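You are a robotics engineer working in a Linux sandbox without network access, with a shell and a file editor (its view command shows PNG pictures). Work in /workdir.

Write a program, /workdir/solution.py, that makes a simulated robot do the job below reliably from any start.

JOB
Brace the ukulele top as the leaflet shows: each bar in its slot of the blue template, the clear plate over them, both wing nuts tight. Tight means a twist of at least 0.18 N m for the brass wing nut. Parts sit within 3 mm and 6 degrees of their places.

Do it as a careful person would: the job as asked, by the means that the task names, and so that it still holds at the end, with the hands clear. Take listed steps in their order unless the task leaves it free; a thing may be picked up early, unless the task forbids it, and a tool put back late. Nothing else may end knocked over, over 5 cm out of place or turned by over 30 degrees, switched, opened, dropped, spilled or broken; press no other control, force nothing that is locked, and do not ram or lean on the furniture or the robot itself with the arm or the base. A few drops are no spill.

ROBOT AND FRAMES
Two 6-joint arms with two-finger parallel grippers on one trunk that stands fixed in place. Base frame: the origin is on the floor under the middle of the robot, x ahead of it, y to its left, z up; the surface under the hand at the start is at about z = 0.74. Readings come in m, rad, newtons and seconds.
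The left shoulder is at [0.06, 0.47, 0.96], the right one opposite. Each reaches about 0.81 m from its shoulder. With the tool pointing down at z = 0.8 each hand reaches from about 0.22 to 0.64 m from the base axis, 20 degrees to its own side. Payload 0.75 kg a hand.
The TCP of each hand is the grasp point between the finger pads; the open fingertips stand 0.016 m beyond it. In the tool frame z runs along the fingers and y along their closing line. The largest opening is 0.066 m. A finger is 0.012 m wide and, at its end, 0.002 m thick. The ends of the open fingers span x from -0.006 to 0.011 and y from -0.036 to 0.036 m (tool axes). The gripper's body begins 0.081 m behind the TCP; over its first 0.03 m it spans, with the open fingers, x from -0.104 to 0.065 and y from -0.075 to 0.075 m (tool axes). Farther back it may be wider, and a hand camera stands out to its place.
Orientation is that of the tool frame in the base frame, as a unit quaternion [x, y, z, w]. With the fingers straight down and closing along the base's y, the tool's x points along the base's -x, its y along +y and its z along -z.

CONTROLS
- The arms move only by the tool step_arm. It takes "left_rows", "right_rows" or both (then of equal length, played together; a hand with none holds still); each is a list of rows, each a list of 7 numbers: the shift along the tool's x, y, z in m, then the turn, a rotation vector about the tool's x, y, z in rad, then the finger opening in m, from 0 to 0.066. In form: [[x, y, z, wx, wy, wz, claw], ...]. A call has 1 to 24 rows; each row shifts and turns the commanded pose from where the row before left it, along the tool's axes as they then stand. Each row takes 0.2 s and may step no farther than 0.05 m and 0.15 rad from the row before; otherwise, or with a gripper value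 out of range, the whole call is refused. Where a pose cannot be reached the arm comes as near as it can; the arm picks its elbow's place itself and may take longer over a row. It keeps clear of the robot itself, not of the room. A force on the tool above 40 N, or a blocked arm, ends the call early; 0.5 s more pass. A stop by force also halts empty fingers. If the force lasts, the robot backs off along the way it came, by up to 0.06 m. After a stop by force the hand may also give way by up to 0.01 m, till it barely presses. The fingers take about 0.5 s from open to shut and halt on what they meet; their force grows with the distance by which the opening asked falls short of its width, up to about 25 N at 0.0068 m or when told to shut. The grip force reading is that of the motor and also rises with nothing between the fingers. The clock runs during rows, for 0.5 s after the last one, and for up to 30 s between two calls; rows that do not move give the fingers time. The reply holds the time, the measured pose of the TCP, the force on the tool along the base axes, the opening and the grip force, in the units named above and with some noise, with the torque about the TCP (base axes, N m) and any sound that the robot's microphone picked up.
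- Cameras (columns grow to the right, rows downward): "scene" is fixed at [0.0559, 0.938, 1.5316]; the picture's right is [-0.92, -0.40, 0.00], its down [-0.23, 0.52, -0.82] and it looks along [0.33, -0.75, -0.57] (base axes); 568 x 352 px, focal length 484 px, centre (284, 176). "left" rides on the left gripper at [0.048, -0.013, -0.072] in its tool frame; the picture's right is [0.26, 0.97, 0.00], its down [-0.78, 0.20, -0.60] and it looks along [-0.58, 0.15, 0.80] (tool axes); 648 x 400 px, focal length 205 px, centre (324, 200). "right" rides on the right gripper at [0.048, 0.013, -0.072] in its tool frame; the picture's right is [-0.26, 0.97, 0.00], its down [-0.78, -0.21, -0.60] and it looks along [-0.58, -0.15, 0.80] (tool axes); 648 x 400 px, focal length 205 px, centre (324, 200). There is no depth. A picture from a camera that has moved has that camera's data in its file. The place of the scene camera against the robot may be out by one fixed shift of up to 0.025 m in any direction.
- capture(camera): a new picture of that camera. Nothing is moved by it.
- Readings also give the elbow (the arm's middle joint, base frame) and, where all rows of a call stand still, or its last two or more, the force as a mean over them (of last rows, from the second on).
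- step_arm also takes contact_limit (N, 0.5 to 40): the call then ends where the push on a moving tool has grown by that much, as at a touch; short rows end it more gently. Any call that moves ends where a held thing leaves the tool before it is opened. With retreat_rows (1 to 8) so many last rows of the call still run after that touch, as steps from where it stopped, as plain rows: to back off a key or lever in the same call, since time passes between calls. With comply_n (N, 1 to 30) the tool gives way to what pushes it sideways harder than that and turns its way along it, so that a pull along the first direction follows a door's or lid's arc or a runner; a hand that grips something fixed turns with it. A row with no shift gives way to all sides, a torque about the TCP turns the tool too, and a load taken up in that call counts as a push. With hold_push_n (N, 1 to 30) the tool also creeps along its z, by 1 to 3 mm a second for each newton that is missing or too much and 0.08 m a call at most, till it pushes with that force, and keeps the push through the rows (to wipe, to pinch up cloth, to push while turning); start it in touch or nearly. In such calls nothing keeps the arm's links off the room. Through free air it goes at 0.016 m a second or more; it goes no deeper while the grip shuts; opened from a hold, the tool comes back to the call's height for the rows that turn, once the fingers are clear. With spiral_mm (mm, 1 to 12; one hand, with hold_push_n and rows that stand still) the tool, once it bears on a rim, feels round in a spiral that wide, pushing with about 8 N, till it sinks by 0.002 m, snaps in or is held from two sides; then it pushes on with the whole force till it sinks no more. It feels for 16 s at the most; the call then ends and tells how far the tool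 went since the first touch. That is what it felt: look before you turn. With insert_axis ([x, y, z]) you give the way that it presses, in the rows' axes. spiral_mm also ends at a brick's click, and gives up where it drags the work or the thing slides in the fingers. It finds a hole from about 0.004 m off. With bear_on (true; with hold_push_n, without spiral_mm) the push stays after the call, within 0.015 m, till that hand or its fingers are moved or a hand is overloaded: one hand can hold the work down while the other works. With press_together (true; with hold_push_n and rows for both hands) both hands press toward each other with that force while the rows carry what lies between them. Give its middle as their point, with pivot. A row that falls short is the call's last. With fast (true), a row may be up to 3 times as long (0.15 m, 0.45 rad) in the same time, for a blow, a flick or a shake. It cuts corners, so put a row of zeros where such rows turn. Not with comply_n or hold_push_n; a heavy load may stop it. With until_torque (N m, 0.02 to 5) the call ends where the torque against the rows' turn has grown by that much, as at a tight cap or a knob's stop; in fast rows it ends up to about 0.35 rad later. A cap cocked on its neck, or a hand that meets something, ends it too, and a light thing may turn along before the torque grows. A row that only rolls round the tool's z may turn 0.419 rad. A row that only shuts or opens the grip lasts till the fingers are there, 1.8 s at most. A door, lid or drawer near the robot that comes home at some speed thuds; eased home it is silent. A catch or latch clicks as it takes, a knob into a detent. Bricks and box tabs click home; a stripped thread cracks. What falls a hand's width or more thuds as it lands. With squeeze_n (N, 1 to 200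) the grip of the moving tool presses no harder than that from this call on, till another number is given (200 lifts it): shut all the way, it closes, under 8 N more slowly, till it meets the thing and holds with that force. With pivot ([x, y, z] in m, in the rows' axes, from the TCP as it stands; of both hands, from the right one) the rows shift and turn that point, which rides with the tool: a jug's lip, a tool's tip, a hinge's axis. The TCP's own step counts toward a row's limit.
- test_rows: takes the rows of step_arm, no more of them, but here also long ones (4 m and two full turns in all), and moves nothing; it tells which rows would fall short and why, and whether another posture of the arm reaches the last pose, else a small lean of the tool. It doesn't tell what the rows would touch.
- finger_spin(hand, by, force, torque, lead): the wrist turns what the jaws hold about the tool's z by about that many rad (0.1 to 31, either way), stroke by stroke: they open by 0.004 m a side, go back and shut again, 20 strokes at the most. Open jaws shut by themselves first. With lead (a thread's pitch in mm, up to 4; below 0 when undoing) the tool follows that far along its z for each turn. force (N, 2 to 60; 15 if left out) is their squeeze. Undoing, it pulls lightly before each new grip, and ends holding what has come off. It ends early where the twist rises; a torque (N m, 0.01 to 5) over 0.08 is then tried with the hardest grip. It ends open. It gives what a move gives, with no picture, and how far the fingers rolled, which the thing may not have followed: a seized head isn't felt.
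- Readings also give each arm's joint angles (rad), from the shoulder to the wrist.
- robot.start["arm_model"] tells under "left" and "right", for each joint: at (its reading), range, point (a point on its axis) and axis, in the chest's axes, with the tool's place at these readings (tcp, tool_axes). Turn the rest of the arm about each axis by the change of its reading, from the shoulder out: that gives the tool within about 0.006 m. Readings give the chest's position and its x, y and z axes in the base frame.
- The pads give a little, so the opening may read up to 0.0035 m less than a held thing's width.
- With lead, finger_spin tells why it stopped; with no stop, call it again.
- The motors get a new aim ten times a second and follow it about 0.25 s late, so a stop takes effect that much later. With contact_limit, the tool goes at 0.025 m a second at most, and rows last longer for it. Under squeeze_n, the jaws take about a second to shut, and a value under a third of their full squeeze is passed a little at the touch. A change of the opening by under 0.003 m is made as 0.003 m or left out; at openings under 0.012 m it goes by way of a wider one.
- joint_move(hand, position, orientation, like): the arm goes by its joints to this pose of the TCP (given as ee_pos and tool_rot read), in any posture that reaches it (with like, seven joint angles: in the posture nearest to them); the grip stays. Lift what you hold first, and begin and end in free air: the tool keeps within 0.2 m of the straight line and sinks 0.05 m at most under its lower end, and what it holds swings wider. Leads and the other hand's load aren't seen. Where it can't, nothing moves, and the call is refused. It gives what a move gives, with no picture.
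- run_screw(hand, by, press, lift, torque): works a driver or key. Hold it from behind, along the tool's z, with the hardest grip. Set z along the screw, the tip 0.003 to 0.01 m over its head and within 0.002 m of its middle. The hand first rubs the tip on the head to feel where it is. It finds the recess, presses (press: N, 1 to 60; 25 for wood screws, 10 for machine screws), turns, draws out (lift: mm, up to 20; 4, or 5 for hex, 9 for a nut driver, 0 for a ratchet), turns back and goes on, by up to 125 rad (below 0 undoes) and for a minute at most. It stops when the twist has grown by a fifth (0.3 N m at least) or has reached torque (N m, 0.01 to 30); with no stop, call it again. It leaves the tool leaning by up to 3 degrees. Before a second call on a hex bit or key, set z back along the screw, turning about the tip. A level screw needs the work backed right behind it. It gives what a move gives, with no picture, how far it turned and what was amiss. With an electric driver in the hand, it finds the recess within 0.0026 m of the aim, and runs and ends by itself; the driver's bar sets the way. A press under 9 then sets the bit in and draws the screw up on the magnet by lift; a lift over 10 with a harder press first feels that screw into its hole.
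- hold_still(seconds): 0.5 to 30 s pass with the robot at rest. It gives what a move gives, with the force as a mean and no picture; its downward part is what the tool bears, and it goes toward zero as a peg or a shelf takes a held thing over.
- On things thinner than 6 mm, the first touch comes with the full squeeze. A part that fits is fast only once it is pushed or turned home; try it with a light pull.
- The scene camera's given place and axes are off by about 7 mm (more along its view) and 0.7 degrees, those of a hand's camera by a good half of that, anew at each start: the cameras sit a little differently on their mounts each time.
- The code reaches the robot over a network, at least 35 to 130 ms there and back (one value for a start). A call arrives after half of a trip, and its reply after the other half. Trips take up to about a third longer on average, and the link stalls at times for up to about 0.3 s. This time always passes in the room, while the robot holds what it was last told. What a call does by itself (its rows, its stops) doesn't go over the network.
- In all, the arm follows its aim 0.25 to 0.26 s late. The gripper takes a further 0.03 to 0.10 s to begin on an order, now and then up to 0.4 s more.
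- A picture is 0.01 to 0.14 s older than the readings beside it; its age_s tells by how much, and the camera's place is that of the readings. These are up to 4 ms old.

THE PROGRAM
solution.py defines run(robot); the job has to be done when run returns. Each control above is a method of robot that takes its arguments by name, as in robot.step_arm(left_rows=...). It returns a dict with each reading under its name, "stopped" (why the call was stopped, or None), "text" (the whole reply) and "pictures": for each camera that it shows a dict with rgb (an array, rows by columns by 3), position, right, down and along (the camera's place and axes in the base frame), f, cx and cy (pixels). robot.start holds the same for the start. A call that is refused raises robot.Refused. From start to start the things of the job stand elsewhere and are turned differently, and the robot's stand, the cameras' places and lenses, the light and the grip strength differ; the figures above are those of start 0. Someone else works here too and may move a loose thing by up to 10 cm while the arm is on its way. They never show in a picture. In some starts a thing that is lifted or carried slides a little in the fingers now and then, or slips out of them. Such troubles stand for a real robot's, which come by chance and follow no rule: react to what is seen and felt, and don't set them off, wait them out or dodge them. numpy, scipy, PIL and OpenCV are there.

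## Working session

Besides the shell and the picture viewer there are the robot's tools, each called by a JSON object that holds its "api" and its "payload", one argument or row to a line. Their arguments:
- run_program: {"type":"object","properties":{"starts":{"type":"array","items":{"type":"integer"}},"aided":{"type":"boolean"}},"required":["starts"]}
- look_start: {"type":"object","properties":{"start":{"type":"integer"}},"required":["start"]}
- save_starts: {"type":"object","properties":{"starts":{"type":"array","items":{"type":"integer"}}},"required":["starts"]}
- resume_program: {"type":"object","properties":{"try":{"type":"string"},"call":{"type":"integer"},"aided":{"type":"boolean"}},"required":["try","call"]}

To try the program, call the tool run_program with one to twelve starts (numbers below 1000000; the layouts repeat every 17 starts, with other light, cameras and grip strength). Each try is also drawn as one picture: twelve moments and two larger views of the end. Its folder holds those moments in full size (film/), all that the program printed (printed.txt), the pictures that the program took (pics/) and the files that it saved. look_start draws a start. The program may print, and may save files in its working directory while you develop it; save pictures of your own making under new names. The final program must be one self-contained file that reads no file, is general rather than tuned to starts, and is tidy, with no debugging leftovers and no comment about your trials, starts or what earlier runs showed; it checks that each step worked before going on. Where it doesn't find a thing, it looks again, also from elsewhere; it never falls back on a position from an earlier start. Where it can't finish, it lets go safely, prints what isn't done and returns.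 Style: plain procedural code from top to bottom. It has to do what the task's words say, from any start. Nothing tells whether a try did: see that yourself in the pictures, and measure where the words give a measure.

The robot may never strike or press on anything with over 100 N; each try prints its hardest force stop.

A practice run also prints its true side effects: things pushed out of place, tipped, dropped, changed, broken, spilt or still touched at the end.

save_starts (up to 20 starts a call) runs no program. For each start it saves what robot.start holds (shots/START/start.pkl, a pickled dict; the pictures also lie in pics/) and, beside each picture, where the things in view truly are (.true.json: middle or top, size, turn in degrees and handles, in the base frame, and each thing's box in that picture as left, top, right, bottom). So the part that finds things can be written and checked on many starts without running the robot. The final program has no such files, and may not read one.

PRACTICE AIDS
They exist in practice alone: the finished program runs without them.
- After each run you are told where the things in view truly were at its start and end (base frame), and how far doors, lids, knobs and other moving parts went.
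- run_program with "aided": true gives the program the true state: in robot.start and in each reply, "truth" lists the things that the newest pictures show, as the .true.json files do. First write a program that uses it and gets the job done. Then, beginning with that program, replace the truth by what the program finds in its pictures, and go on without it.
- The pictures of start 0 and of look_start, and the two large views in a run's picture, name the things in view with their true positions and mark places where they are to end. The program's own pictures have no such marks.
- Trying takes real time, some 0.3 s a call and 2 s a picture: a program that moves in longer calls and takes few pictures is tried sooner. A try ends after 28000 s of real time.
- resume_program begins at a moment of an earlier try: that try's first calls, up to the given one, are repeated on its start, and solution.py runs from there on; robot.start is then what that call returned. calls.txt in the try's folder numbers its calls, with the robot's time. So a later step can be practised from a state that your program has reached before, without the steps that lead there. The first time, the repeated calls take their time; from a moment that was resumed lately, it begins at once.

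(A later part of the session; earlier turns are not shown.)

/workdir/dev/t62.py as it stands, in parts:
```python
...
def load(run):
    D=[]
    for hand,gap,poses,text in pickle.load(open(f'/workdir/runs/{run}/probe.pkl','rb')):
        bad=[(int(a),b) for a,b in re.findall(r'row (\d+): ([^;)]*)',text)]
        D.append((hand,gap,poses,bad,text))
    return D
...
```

```bash
cd /workdir; python3 - <<'E'
import pickle,numpy as np
s=pickle.load(open('shots/15/start.pkl','rb'))
for j in s['arm_model']['right']['joints'] if 'joints' in s['arm_model']['right'] else s['arm_model']['right']: print(j if isinstance(j,str) else (j['at'],j['range']))
E
for d in runs/017_start40 runs/020_start57 runs/026_start74 runs/020_start55 runs/025_start72 runs/020_start62 runs/026_start79 runs/029_start79 runs/029_start96; do echo == $d; grep -E "SETBACK|bottle plan|plan .* inf" $d/log.txt | cut -c1-140 | head -12; done
```

```text
at
range
point
axis
slides
tcp
tool_axes
== runs/017_start40
[182 435s] SETBACK slot 4 the right arm stopped: out of reach
[187 442s] SETBACK slot 4 the right arm stopped: out of reach
[192 449s] SETBACK slot 4 the right arm stopped: out of reach
[197 456s] SETBACK slot 4 the right arm stopped: out of reach
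[228 521s] SETBACK slot 6 the left arm stopped: out of reach
[233 532s] SETBACK slot 6 the left arm stopped: out of reach
[238 542s] SETBACK slot 6 the left arm stopped: out of reach
[243 552s] SETBACK slot 6 the left arm stopped: out of reach
[268 615s] SETBACK check the right arm stopped: out of reach
[289 669s] SETBACK check the right arm stopped: out of reach
[310 723s] SETBACK check the right arm stopped: out of reach
[335 786s] SETBACK check the right arm stopped: out of reach
== runs/020_start57
[102 262s] SETBACK slot 0 the long cross bar did not drop into its slot
[275 655s] SETBACK slot 4 the fingers missed the long brace
[293 711s] SETBACK slot 4 the left arm stopped: stopped in row 1 (left hand): the force on the tool passed its limit at 42 N (the readings a
[366 864s] SETBACK slot 6 the left arm stopped: out of reach
[373 882s] SETBACK slot 6 the left arm stopped: out of reach
[512 1151s] SETBACK left nut on the right arm stopped: out of reach
[803 1727s] SETBACK right tight the wing nut is not tight yet
== runs/026_start74
[190 425s] plan long brace inf
[195 444s] bottle plan -2.444 (122.6,335.7,85.1 y150.0 p21.0 r180.0) [-100.   385.    42.5]
[224 523s] SETBACK slot 4 the fingers missed the long brace
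[300 735s] SETBACK slot 5 the left arm stopped: out of reach
[309 770s] SETBACK slot 5 the left arm stopped: out of reach
[318 802s] SETBACK slot 5 the left arm stopped: out of reach
[327 829s] SETBACK slot 5 the left arm stopped: out of reach
[336 860s] SETBACK slot 5 the left arm stopped: out of reach
[345 884s] SETBACK slot 5 the left arm stopped: out of reach
[350 897s] bottle plan -2.436 (-92.6,381.9,85.1 y150.0 p21.0 r180.0) [114.85 340.17  42.5 ]
== runs/020_start55
[126 300s] SETBACK slot 1 the left arm stopped: stopped in row 13 (left hand): the force on the tool passed its limit at 44 N (the readings 
[130 308s] plan short cross bar inf
[134 316s] bottle plan -2.638 (189.1,340.5,100.3 y170.0 p-14.0 r180.0) [-100.  385.   50.]
[153 353s] plan short cross bar inf
[175 407s] SETBACK slot 1 the short cross bar is not where it was seen
[296 664s] SETBACK slot 1 no short cross bar is to be seen
[298 703s] SETBACK slot 1 the left arm stopped: stopped in row 15 (left hand): the force on the tool passed its limit at 59 N (the readings 
[302 711s] bottle plan -2.639 (-99.8,385.4,100.3 y170.0 p-14.0 r180.0) [189.66 340.43  50.  ]
[361 828s] SETBACK slot 2 the long brace did not drop into its slot
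[447 1004s] SETBACK slot 3 the fingers missed the long brace
[457 1022s] SETBACK slot 3 the long brace is not where it was seen
[501 1115s] SETBACK slot 3 the long brace did not drop into its slot
== runs/025_start72
[126 306s] plan short cross bar inf
[130 314s] bottle plan -2.605 (188.8,340.5,100.3 y170.0 p-14.0 r180.0) [-100.  385.   50.]
[147 346s] plan short cross bar inf
[424 928s] bottle plan -2.61 (-99.5,382.9,100.3 y170.0 p-14.0 r180.0) [189.34 340.44  50.  ]
[641 1316s] SETBACK left nut on no good hold on the wing nut was found
== runs/020_start62
[73 203s] plan long cross bar inf
[77 224s] bottle plan -2.449 (189.8,340.2,100.3 y170.0 p-14.0 r180.0) [-100.  385.   50.]
[98 290s] SETBACK slot 0 the long cross bar does not show between the fingers
[244 590s] SETBACK slot 2 the long brace did not drop into its slot
[404 886s] bottle plan -2.446 (-100.9,386.3,100.3 y170.0 p-14.0 r180.0) [190.35 340.11  50.  ]
[468 1022s] SETBACK plate the fingers missed the plate
[483 1058s] SETBACK plate the fingers missed the plate
[499 1095s] SETBACK plate the fingers missed the plate
[506 1111s] plan plate inf
[506 1111s] plan plate inf
[506 1111s] SETBACK plate neither hand can get at the plate
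== runs/026_start79
[77 213s] plan long cross bar inf
[81 238s] bottle plan -2.345 (190.2,340.8,100.3 y170.0 p-14.0 r180.0) [-100.  385.   50.]
[355 850s] SETBACK slot 6 the other hand missed the short brace
[369 883s] SETBACK slot 6 the other hand missed the short brace
[382 914s] SETBACK slot 6 the other hand missed the short brace
[397 948s] SETBACK slot 6 the other hand missed the short brace
[410 979s] SETBACK slot 6 the other hand missed the short brace
[423 1011s] SETBACK slot 6 the other hand missed the short brace
[430 1030s] SETBACK away the left arm stopped: out of reach
[434 1035s] SETBACK away there is no place to put the short brace down
== runs/029_start79
[77 207s] plan long cross bar inf
[81 235s] bottle plan -2.351 (190.1,340.9,100.3 y170.0 p-14.0 r180.0) [-100.  385.   50.]
[364 808s] bottle plan -2.353 (-99.8,384.7,100.3 y170.0 p-14.0 r180.0) [190.71 340.82  50.  ]
[858 1710s] SETBACK left wing nut tried again the wing nut had slackened 
== runs/029_start96
[69 179s] plan long cross bar inf
[73 190s] bottle plan -2.363 (189.3,340.7,100.3 y170.0 p-14.0 r180.0) [-100.  385.   50.]
[199 442s] SETBACK long brace in slot 3 the long brace does not show between the fingers 
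[209 463s] SETBACK long brace in slot 3 the long brace is not where it was seen 
[425 903s] bottle plan -2.367 (-99.5,384.7,100.3 y170.0 p-14.0 r180.0) [189.82 340.57  50.  ]
[1065 1956s] SETBACK right wing nut tried again the wing nut had slackened 
```

```bash
cd /workdir; sed -n 1,84p src/27_find.py; sed -n 172,201p src/27_find.py
```

```text
# ---------------------------------------------------------------- finding the parts

BENCH = ((-0.145, 0.36), (-0.29, 0.39))     # where parts may lie
PARTS = ["plate", "long cross bar", "short cross bar"] + ["long brace"] * 3 + ["short brace"] * 2 + ["wing nut"] * 2


def on_base(points):
    return abs(ground(points) - BASE_TOP) < MM


def tint_of(kind, point=None):
    """The tint under which a part's surroundings read higher than the part."""
    if kind == "wing nut":
        return np.array([-0.7, -0.3, 1, -0.6])
    if "brace" not in kind:
        return np.array([-1.5, 1, 0.5, 0])
    return np.array([1.5, -1, -0.5, 0] if point is not None and on_base(point) else [-1.5, 0.8, 0.5, -0.2])


def standout(views, grid, tint):
    """How far each point of a grid differs in warmth from its surroundings, in all views at once."""
    total, least, weight = np.zeros(grid.shape[:2]), np.ones(grid.shape[:2]), np.full(grid.shape[:2], 1e-3)
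    either_way = on_base(grid)
    for view in views:
        pixels, ray = project(view, grid), view["camera"][0] - grid
        length = norm(ray)
        valid = (sample(view["clear"], pixels) > 0.99) & (ray[..., 2] > 0.45 * length) & (length < 0.36)
        if valid.any():
            shade = tones(sample(smoothed(view), pixels)) @ tint
            shade = np.clip(np.where(valid, shade, np.median(shade[valid])) * 100 + 160, 0, 255).astype(np.uint8)
            warmer = cv2.medianBlur(shade, 23) - shade.astype(float)
            warmer = np.clip((np.where(either_way, abs(warmer), warmer) - 2) / 12, 0, 1)
            share = valid * (0.2 * ray[..., 2] / length ** 2) ** 2
            total, weight, least = total + share * warmer, weight + share, np.where(valid, np.minimum(least, warmer), least)
    image = total / weight * (0.6 + 0.4 * np.sqrt(least))
    rims = np.maximum(np.percentile(image, 45, axis=0)[None], np.percentile(image, 55, axis=1)[:, None])
    return ndimage.grey_closing(np.maximum(image - 1.2 * rims, 0), 4).astype(np.float32)


def patches(image, grid, kind):
    """Oblong patches of a part's size that stand out in an image: (spot, heading), strongest first."""
    length, width = (26 * MM, 12 * MM) if kind == "wing nut" else (2 * HALF[kind][0], max(2 * HALF[kind][1], 9 * MM))
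    cell = grid[1, 0, 0] - grid[0, 0, 0]
    axis = np.arange(-int(length / 2 / cell) - 11, int(length / 2 / cell) + 12) * cell
    offsets, responses = level_grid(axis, axis, 0.0), []
    headings = np.arange(0, 180, 6 if length > 0.06 else 12) * DEG
    for heading in headings:
        along, across, _ = np.moveaxis(offsets @ about_z(heading), -1, 0)
        zones = [(abs(along) < length / 2) & (abs(across) < width / 2),
                 (abs(along) < length / 2) & (abs(abs(across) - width / 2 - 7 * MM) < 3 * MM),
                 (abs(abs(along) - length / 2 - 8 * MM) < 5 * MM) & (abs(across) < width / 2)]
        kernel = sum(weight * zone / zone.sum() for weight, zone in zip((1, -0.7, -0.7), zones))
        responses.append(cv2.filter2D(image, -1, kernel.astype(np.float32), borderType=cv2.BORDER_CONSTANT))
    best, which = np.max(responses, 0), np.argmax(responses, 0)
    peaks = np.argwhere((best == ndimage.maximum_filter(best, 13)) & (best > 0.1))
    return [(grid[i, j], headings[which[i, j]]) for i, j in sorted(peaks, key=lambda index: -best[tuple(index)])]


def height_of(kind, axes):
    """How high a part's origin is over its lowest point when it is turned so."""
    return -(bulk_of(kind) @ axes[2]).min()


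def resting(kind, spot, heading, roll=0.0):
    """The pose of a part that lies at this spot, propped up by any step under it."""
    along = np.linspace(-1, 1, 12) * HALF[kind][0]
    floor = ground(spot + along[:, None] * about_z(heading)[:, 0])
    slopes = (floor[6:, None] - floor[:6]) / (along[6:, None] - along[:6])
    heights = floor[:6] - slopes * along[:6]
    best = np.argmax(heights)
    return (np.r_[spot[:2], heights.flat[best] + height_of(kind, about_x(roll))],
            about_z(heading) @ about_y(-np.arctan(slopes.flat[best])) @ about_x(roll))


def grounded(kind, pose):
    """A fitted pose, made exact where the part lies flat on a level top."""
    for roll in (0, 125, -125) if kind == "wing nut" else (0, 90, 180, 270):
        flat = resting(kind, pose[0], heading_of(pose), roll * DEG)
        sag = abs(spine(kind, flat) - spine(kind, pose))[:, 2].max()
        if abs(flat[1][2, 0]) < 1e-6 and sag < 3.5 * MM and norm(difference(flat, pose)[3:]) < (9 if kind == "wing nut" else 20) * DEG:
            return flat
    return pose


def search_bench(views, least):
    """Add the missing parts that fit the views by at least this share to the known things."""
    for kind in missing():
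        cell, rise = (3 * MM, 20 * MM) if kind == "plate" else (1.5 * MM, 6 * MM)
        grid = level_grid(np.arange(*BENCH[0], cell), np.arange(*BENCH[1], cell), 0.0)
        grid[..., 2] = ground(grid) + rise
        image = standout(views, grid, tint_of(kind))
        image *= distances(grid.reshape(-1, 3), obstacles()).reshape(image.shape) > 2 * MM
        for edge in carry(JOB["place"], JIG_POINTS):
            cv2.circle(image, [int(index) for index in (edge - grid[0, 0])[1::-1] / cell], 3, 0, -1)
        found = []
        for spot, heading in patches(image, grid, kind)[:20]:
            pose = resting(kind, spot, heading)
            near = best_views(views, spine(kind, pose), 3)
            if len(near) > 1 and not overlaps(kind, pose):
                found.append(examine(near, kind, guesses(kind, spot, heading), 4 * cell))
                log("candidate", kind, show(found[-1][0]), found[-1][1])
                if found[-1][1] > 0.8:
                    enter(kind, *found.pop())
            if kind not in missing():
                break
        for pose, share in sorted(found, key=lambda fit: -fit[1]):
            if share > least + 0.1 * on_base(pose[0]):
                enter(kind, pose, share)


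def enter(kind, pose, share):
    if kind in missing() and not overlaps(kind, pose):
        JOB["things"].append({"kind": kind, "pose": grounded(kind, pose), "share": share,
                              "hand": None, "grip": None, "done": False, "tries": 0})
```

```bash
cd /workdir; ls; wc -l src/*; cat src/40_move*
```

```text
__pycache__
build.sh
dev
pics
runs
shots
solution.py
src
src_bak_0305
src_bak_1740
src_bak_2000
src_bak_2240
start0
v
    93 src/00_head.py
   220 src/10_arm.py
    85 src/12_parts.py
   185 src/15_room.py
   255 src/20_sight.py
   142 src/25_shape.py
   201 src/27_find.py
   196 src/28_survey.py
   212 src/30_grasp.py
   300 src/40_move.py
   373 src/50_job.py
  2262 total


# ---------------------------------------------------------------- moving parts about

DETOUR = 4.5                                # the price of putting a part down to take it anew


def placing(hand, kind, grip, targets):
    """The price of setting a part that is held so at the best of these poses on the jig, and that pose."""
    tip, upright, best = carry(grip, TIP), -grip[1][2, 2], (np.inf, None)
    if abs(grip[1][1, 1]) < 0.95 or upright < (0.955 if kind == "wing nut" else 0.62):
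        return best
    price = (tip[0] / (0.03 if kind == "plate" else 0.02)) ** 2 + 3 * (1 - upright) + max(0.0, tip[2] - 2 * MM) / (1.5 * MM)
    for target in targets:
        pose = compose(compose(JOB["place"], target), grip)
        total = price + strain(hand, pose)
        if total < best[0] and reachable(hand, shifted(pose, 0.025 * UP)):
            if "brace" not in kind or clearance(pose, hand_points(15 * MM), clutter()[:2]) > 0:
                best = total, target
    return best


def outlook(hand, kind, grip, targets, detour=DETOUR):
    """The price of what is left to do with a part that is held so."""
    return min(placing(hand, kind, grip, targets)[0], detour * (2 + grip[1][2, 2]))


def free_spots(kind):
    """Poses at which a part would lie flat and alone, with their prices. The bench's edge is near the
    board, and a pale brace or a shiny nut shows poorly on the jig's base."""
    prices = {0.0: 2 if "brace" in kind else np.inf, BOARD_TOP: 0, BASE_TOP: 5 * ("brace" in kind) + 1.5 * ("nut" in kind)}
    size = (PLATE_SHEET.max(0) if kind == "plate" else HALF[kind]) / MM + (8 if kind == "wing nut" else 5)
    footprint, solids = fill(block((-size[0], size[0]), (-size[1], size[1]), (0, 0)), 8 * MM), clutter()
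    for x in np.arange(-0.123, 0.17, 0.04):
        for y in np.arange(-0.22, 0.27, 0.02):
            for heading in np.arange(0, 360, 45) * DEG:
                pose = compose(JOB["place"], (np.array([x, y, 0]), about_z(heading)))
                points = carry(pose, footprint)
                floor = ground(points)
                price = min(price if abs(floor - top).max() < MM else np.inf for top, price in prices.items())
                if price < np.inf and points[:, 0].min() > -0.135 and distances(points + (floor[0] + 6 * MM) * UP, solids).min() > 12 * MM:
                    yield price, shifted(pose, floor[0] * UP)


def attitudes(kind, grip, any_side):
    """How a held part may be turned as it is let go: the price, its axes then, and its axes at rest.
    A bar or nut that is let go at a small tilt rights itself; failing that a nut can go on its side."""
    if kind in BARS:
        return [(30 * tilt ** 2, about_x(roll + tilt), about_x(roll))
                for tilt in np.array([0, 10, -10, 16, -16]) * DEG for roll in np.arange(4 if any_side else 1) * np.pi / 2]
    if kind == "plate" or grip[1][2, 2] < -0.8:
        return [(0.0, np.eye(3), np.eye(3))]
    hinge = unit(np.cross(UP, grip[1][:, 2]))
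    return ([(4 * tilt ** 2, turn(tilt * hinge), np.eye(3)) for tilt in np.array([0, 14, 26, 34]) * DEG]
            + [(1.0, about_x(roll), about_x(roll)) for roll in np.array([90, -90, 125, -125]) * DEG])


def spare_of(kind):
    """How far the fingers open past a part's width to let go of it."""
    return (5 if kind == "wing nut" else 10) * MM


def choose_spot(thing, targets, any_side=False):
    """The pose in which to put a held part down, a bar upright unless any side will do, so that it
    can be taken anew and set at a target. None if the grip allows none."""
    kind, hand, grip = thing["kind"], thing["hand"], thing["grip"]
    cloud, solids, best = hand_points(ARM[hand]["gap"] + spare_of(kind)), obstacles(), (np.inf, None)
    spots = list(free_spots(kind))
    for extra, held, end in attitudes(kind, grip, any_side):
        sequels = sorted([(price + outlook(taker, kind, other, targets), taker, other, hand_points(width + 12 * MM))
                          for price, other, width, _ in grips(kind, end[2], [0], 1) for taker in HANDS], key=lambda sequel: sequel[0])
        for rent, spot in spots:
            release, lying = [compose(spot, (height_of(kind, axes) * UP, axes)) for axes in (held, end)]
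            pose = compose(release, grip)
            total = rent + strain(hand, pose) + extra * (21 if kind == "wing nut" and on_base(spot[0]) else 1)
            if total + sequels[0][0] < best[0] and pose[1][2, 2] < -0.4 and reachable(hand, shifted(pose, 0.03 * UP)):
                total += np.interp(clearance(pose, cloud, solids), [-4 * MM, -1.5 * MM], [8, 0], left=np.inf)
                for price, taker, other, opened in sequels:
                    again = compose(lying, other)
                    if total + price >= best[0]:
                        break
                    if total + price + strain(taker, again) < best[0] and clearance(shifted(again, 3 * MM * UP), opened, solids) > -1.5 * MM:
                        best = total + price + strain(taker, again), release
    log("spot", kind, best[0], best[1] and show(best[1]))
    return best[1]


def put_down(thing, spot):
    hand = thing["hand"]
    if strain(hand, compose(spot, thing["grip"])) == np.inf:
        raise Setback(f"there is no place to put the {thing['kind']} down")
    park(OTHER[hand])
    travel(hand, shifted(compose(spot, thing["grip"]), 0.025 * UP))
    inspect_grip(thing, look(hand))
    pose = compose(spot, thing["grip"])
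    settle(hand, shifted(pose, 7 * MM * UP), 0.01 * UP, 1.5 * MM, 3)
    close_in(hand, pose, 2 * MM)
    thing.update(hand=None, pose=spot, regrip=False)
    withdraw(hand, ARM[hand]["gap"] + spare_of(thing["kind"]), -pose[1][:, 2])


def choose_meeting(thing):
    """Where the hands can meet so that the empty one takes a part from its upper side.
    Returns the part's pose, the taker's grip and its opening."""
    kind, giver = thing["kind"], thing["hand"]
    holder = hand_solids(thing["grip"], ARM[giver]["gap"]) + hand_solids(thing["grip"], ARM[giver]["gap"] + 10 * MM)
    offers = []
    for price, grip, width, _ in grips(kind, UP, [0]):
        room = clearance(grip, hand_points(width + 18 * MM), holder)
        if abs(grip[1][1, 1]) > 0.95 and room > 0:
            offers.append((price + 0.4 * max(0.0, 7 * MM - room) / MM, grip, width + 18 * MM))
    offers = sorted(offers, key=lambda offer: offer[0])[:40]
    solids, best = obstacles(), (np.inf,)
    middle = carry(invert(JOB["jig"]), np.array([0.3, 0, 0.74]))
    for position in [np.array([x, middle[1], z]) for x in (-0.06, 0.02) for z in (0.15, 0.22)]:
        for swing in np.arange(-90, 91, 30) * DEG:
            for tilt in np.arange(0, 91, 18) * DEG:
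                for roll in np.arange(0, 360, 30) * DEG:
                    pose = position, about_z(bearing(giver, position) + swing) @ about_y(-tilt) @ DOWN @ about_z(roll)
                    own = strain(giver, pose) + 5 * position[2]
                    part = compose(pose, invert(thing["grip"]))
                    for price, grip, opening in offers:
                        if own + price > best[0]:
                            break
                        other = compose(part, grip)
                        total = own + price + strain(OTHER[giver], other)
                        if (total < best[0] and all(reachable(hand, shifted(at, -0.045 * at[1][:, 2]), WIDE) and clearance(at, hand_points(WIDE), solids) > 0.02
                                                    for hand, at in ((giver, pose), (OTHER[giver], other)))):
                            best = total, part, grip, opening
    if best[0] == np.inf:
        raise Setback(f"the hands cannot meet to turn the {kind} upright")
    log("meeting", best[0], show(best[1]), show(best[2]), show(thing["grip"]))
    return best[1:]


def hand_over(thing):
    """Pass a part that lay on its side or back to the other hand, which takes it from its top."""
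    kind, giver = thing["kind"], thing["hand"]
    taker, thing["regrip"] = OTHER[giver], True
    pose, grip, opening = choose_meeting(thing)
    travel(giver, compose(pose, thing["grip"]))
    inspect_grip(thing, look(giver))
    back = -compose(pose, grip)[1][:, 2]
    travel(taker, shifted(compose(pose_of(thing), grip), 0.04 * back), opening)
    view, pose = look(taker), pose_of(thing)
    across = level_shifts(6 * MM, 0.75 * MM) @ tool(taker)[1].T
    _, start = search_body([view], SHAPES[kind], [pose], tint_of(kind), across)[0]
    found, share, _ = fit_body([view], SHAPES[kind], start, tint_of(kind), (4, 3, 2, 2), spread_of(tool(taker), (4, 4, 1.5), (3, 3, 3)), slack=0.1 * MM)
    log("offered", share, show(pose), show(found), true_near(kind, pose[0]))
    mark("offered")
    pose = found if share > 0.45 else pose
    settle(taker, shifted(compose(pose, grip), 0.018 * back), 0.015 * back, 1.5 * MM)
    close_in(taker, compose(pose, grip))
    grip = shut_on(taker, kind, pose)
    if grip is None:
        withdraw(taker, opening, back)
        park(taker)
        raise Setback(f"the other hand missed the {kind}")
    thing.update(hand=taker, grip=grip)
    withdraw(giver, ARM[giver]["gap"] + 12 * MM, -tool(giver)[1][:, 2])
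    park(giver)
    inspect_grip(thing, look(taker))


def take_bottle(bottle, places):
    """Lift a bottle by its cap, so that it can be stood, unturned, at the first possible of these places.
    Returns that place."""
    kind, hand, tint = bottle["kind"], nearer_hand(bottle["pose"][0]), np.zeros(4)
    views = look_from_both_sides(hand, bottle["pose"], 0.19, np.pi / 4)
    _, start = search_body(views, SHAPES[kind], [bottle["pose"]], tint, level_shifts(24 * MM, 1.5 * MM))[0]
    pose, share, _ = fit_body(views, SHAPES[kind], start, tint, (4, 3, 2, 2), spread_of(start, (4, 4, 1), (0.3, 0.3, 0.1)))
    log("bottle", share, show(pose), true_near("guitar polish bottle", pose[0]))
    if share < 0.3:
        raise Setback(f"the {kind} is not to be seen")
    bottle["pose"] = np.r_[pose[0][:2], HALF[kind][2]], np.eye(3)
    cap = SHAPES[kind][1].max(0)
    holds = [grip_at(0.68 * cap[2] * UP, UP, about_z(heading * DEG)[:, 0], lean) for heading in range(0, 360, 20) for lean in LEANS[3:-3]]
    opening, solids = 2 * cap[0] + 20 * MM, supports() + clutter(bottle)
    for place in places:
        def price(grip):
            ends = [compose((end, np.eye(3)), grip) for end in (bottle["pose"][0], place)]
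            return 3 * grip[1][2, 2] + sum(strain(hand, end, opening) + strain(hand, shifted(end, 0.06 * UP), opening)
                                           + 100 * (clearance(end, hand_points(opening), solids) < 2 * MM) for end in ends)

        grip = min(holds, key=price)
        if price(grip) < 10:
            break
    else:
        raise Setback(f"the {kind} cannot be moved")
    hold = compose(bottle["pose"], grip)
    log("bottle plan", price(grip), show(hold), place * 1000)
    travel(hand, shifted(hold, 0.045 * UP), opening)
    settle(hand, shifted(hold, 0.024 * UP), tolerance=1.5 * MM)
    close_in(hand, hold)
    set_fingers(hand, 0)
    log("bottle gap", ARM[hand]["gap"] * 1000)
    if abs(ARM[hand]["gap"] + PAD_GIVE - 2 * cap[0]) > 5 * MM:
        withdraw(hand, opening)
        raise Setback(f"the fingers missed the cap of the {kind}")
    bottle.update(hand=hand, grip=compose(invert(bottle["pose"]), tool(hand)), home=bottle["home"] or bottle["pose"])
    glide(hand, shifted(hold, 0.03 * UP), 5 * MM)
    return place


def stand_bottle(bottle, place):
    hand, pose = bottle["hand"], compose((place, np.eye(3)), bottle["grip"])
    travel(hand, shifted(pose, 0.025 * UP))
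    settle(hand, shifted(pose, 7 * MM * UP), 0.01 * UP, 1.5 * MM, 3)
    close_in(hand, shifted(pose, -1 * MM * UP), 2 * MM)
    bottle.update(hand=None, pose=(place, np.eye(3)))
    withdraw(hand, ARM[hand]["gap"] + 20 * MM)
    mark("bottle stood")


def return_bottles():
    for bottle in JOB["bottles"]:
        if bottle["home"]:
            stand_bottle(bottle, take_bottle(bottle, [bottle["home"][0]]))
            bottle["home"] = None


def drag_plate(plate):
    """Press the shut fingers on the plate near one end, and draw it toward that hand's arm."""
    hand = nearer_hand(plate["pose"][0])
    along = plate["pose"][1][:, 0] * np.sign(plate["pose"][1][1, 0]) * SIDE[hand]
    spot = plate["pose"][0] + 0.12 * along + PLATE_SHEET[-1, 2] * UP
    way = np.array([0.143, 0.205 * SIDE[hand], spot[2]]) - spot
    outward = about_z(bearing(hand, spot))
    poses = [grip_at(spot, UP, flip * outward[:, 1], flip * lean) for flip in (1, -1) for lean in LEANS]
    pose = min(poses, key=lambda pose: strain(hand, shifted(pose, -8 * MM * UP)) + 3 * pose[1][2, 2])
    log("drag", hand, show(pose), strain(hand, pose), way * 1000)
    park(OTHER[hand])
    travel(hand, shifted(pose, 0.03 * UP), 0)
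    settle(hand, shifted(pose, 0.011 * UP), tolerance=2 * MM)
    sink(hand, pose, np.arange(9, -10, -1.5) * MM)
    glide(hand, shifted(aim_of(hand), -4 * MM * UP), 2 * MM)
    mark("pressed")
    glide(hand, shifted(aim_of(hand), way), 4 * MM)
    log("  dragged", show(tool(hand)), ARM[hand]["force"])
    plate["pose"] = shifted(plate["pose"], 0.7 * way)
    withdraw(hand, 0)


def shove(thing):
    """Turn a part by shutting the jaws on it at a twist."""
    _, hand, *hold = choose_grip(thing, lambda *_: 0.0, TWISTS)
    if hand is None:
        forget(thing)
        raise Setback(f"neither hand can get at the {thing['kind']}")
    grasp(thing, hand, *hold)
    thing.update(hand=None, pose=grounded(thing["kind"], pose_of(thing)))
    withdraw(hand, hold[1])


def make_room(thing):
    """For a part that no hand can take as it is: set aside the bottle next to it, or else turn the part."""
    bottle = min(JOB["bottles"], key=lambda bottle: norm(bottle["pose"][0] - thing["pose"][0]))
    if bottle["home"] or norm(bottle["pose"][0] - thing["pose"][0]) > 0.11:
        return shove(thing)
    half = HALF[bottle["kind"]]
    places = level_grid(np.arange(-0.1, 0.2, 0.015), np.arange(0.34, 0.4, 0.015), half[2]).reshape(-1, 3)
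    places = places[distances(places * [1, 1, 0.3], clutter(bottle)) > half[0] + 10 * MM]
    stand_bottle(bottle, take_bottle(bottle, sorted(places, key=lambda place: -norm(place - thing["pose"][0]))))


def pick_up(thing, targets, limit):
    """Lift a part by the grip that best suits its targets, after making room for that if need be."""
    kind = thing["kind"]
    for attempt in range(4):
        study(nearer_hand(thing["pose"][0]), thing)
        price, hand, *hold = choose_grip(thing, lambda hand, grip: outlook(hand, kind, grip, targets, limit))
        if kind == "plate" and price > 3 + 2 * attempt and attempt < 3 and thing["pose"][0][2] < BASE_TOP:
            drag_plate(thing)
        elif hand is None:
            make_room(thing)
        else:
            grasp(thing, hand, *hold)
            return lift(thing)
    raise Setback(f"neither hand can get at the {kind}")


def bring(kind, targets):
    """Get a part of this kind into a hand, so held that it can be set at one of these poses on the
    jig. Returns the part and that pose."""
    thing = next_part(kind)
    for regrips in range(5):
        limit = DETOUR * (1 + regrips + 2 * (kind == "plate"))
        if not thing["hand"]:
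            pick_up(thing, targets, limit)
        price, target = placing(thing["hand"], kind, thing["grip"], targets)
        log("held", kind, price)
        if price < limit + 1 and not thing.get("regrip"):
            return thing, target
        spot = choose_spot(thing, targets)
        if spot is None and kind in BARS and not thing.get("regrip"):
            mark("before hand-over")
            hand_over(thing)
            spot = choose_spot(thing, targets)
        put_down(thing, spot or choose_spot(thing, targets, any_side=True) or thing["pose"])
    raise Setback(f"no good hold on the {kind} was found")
```

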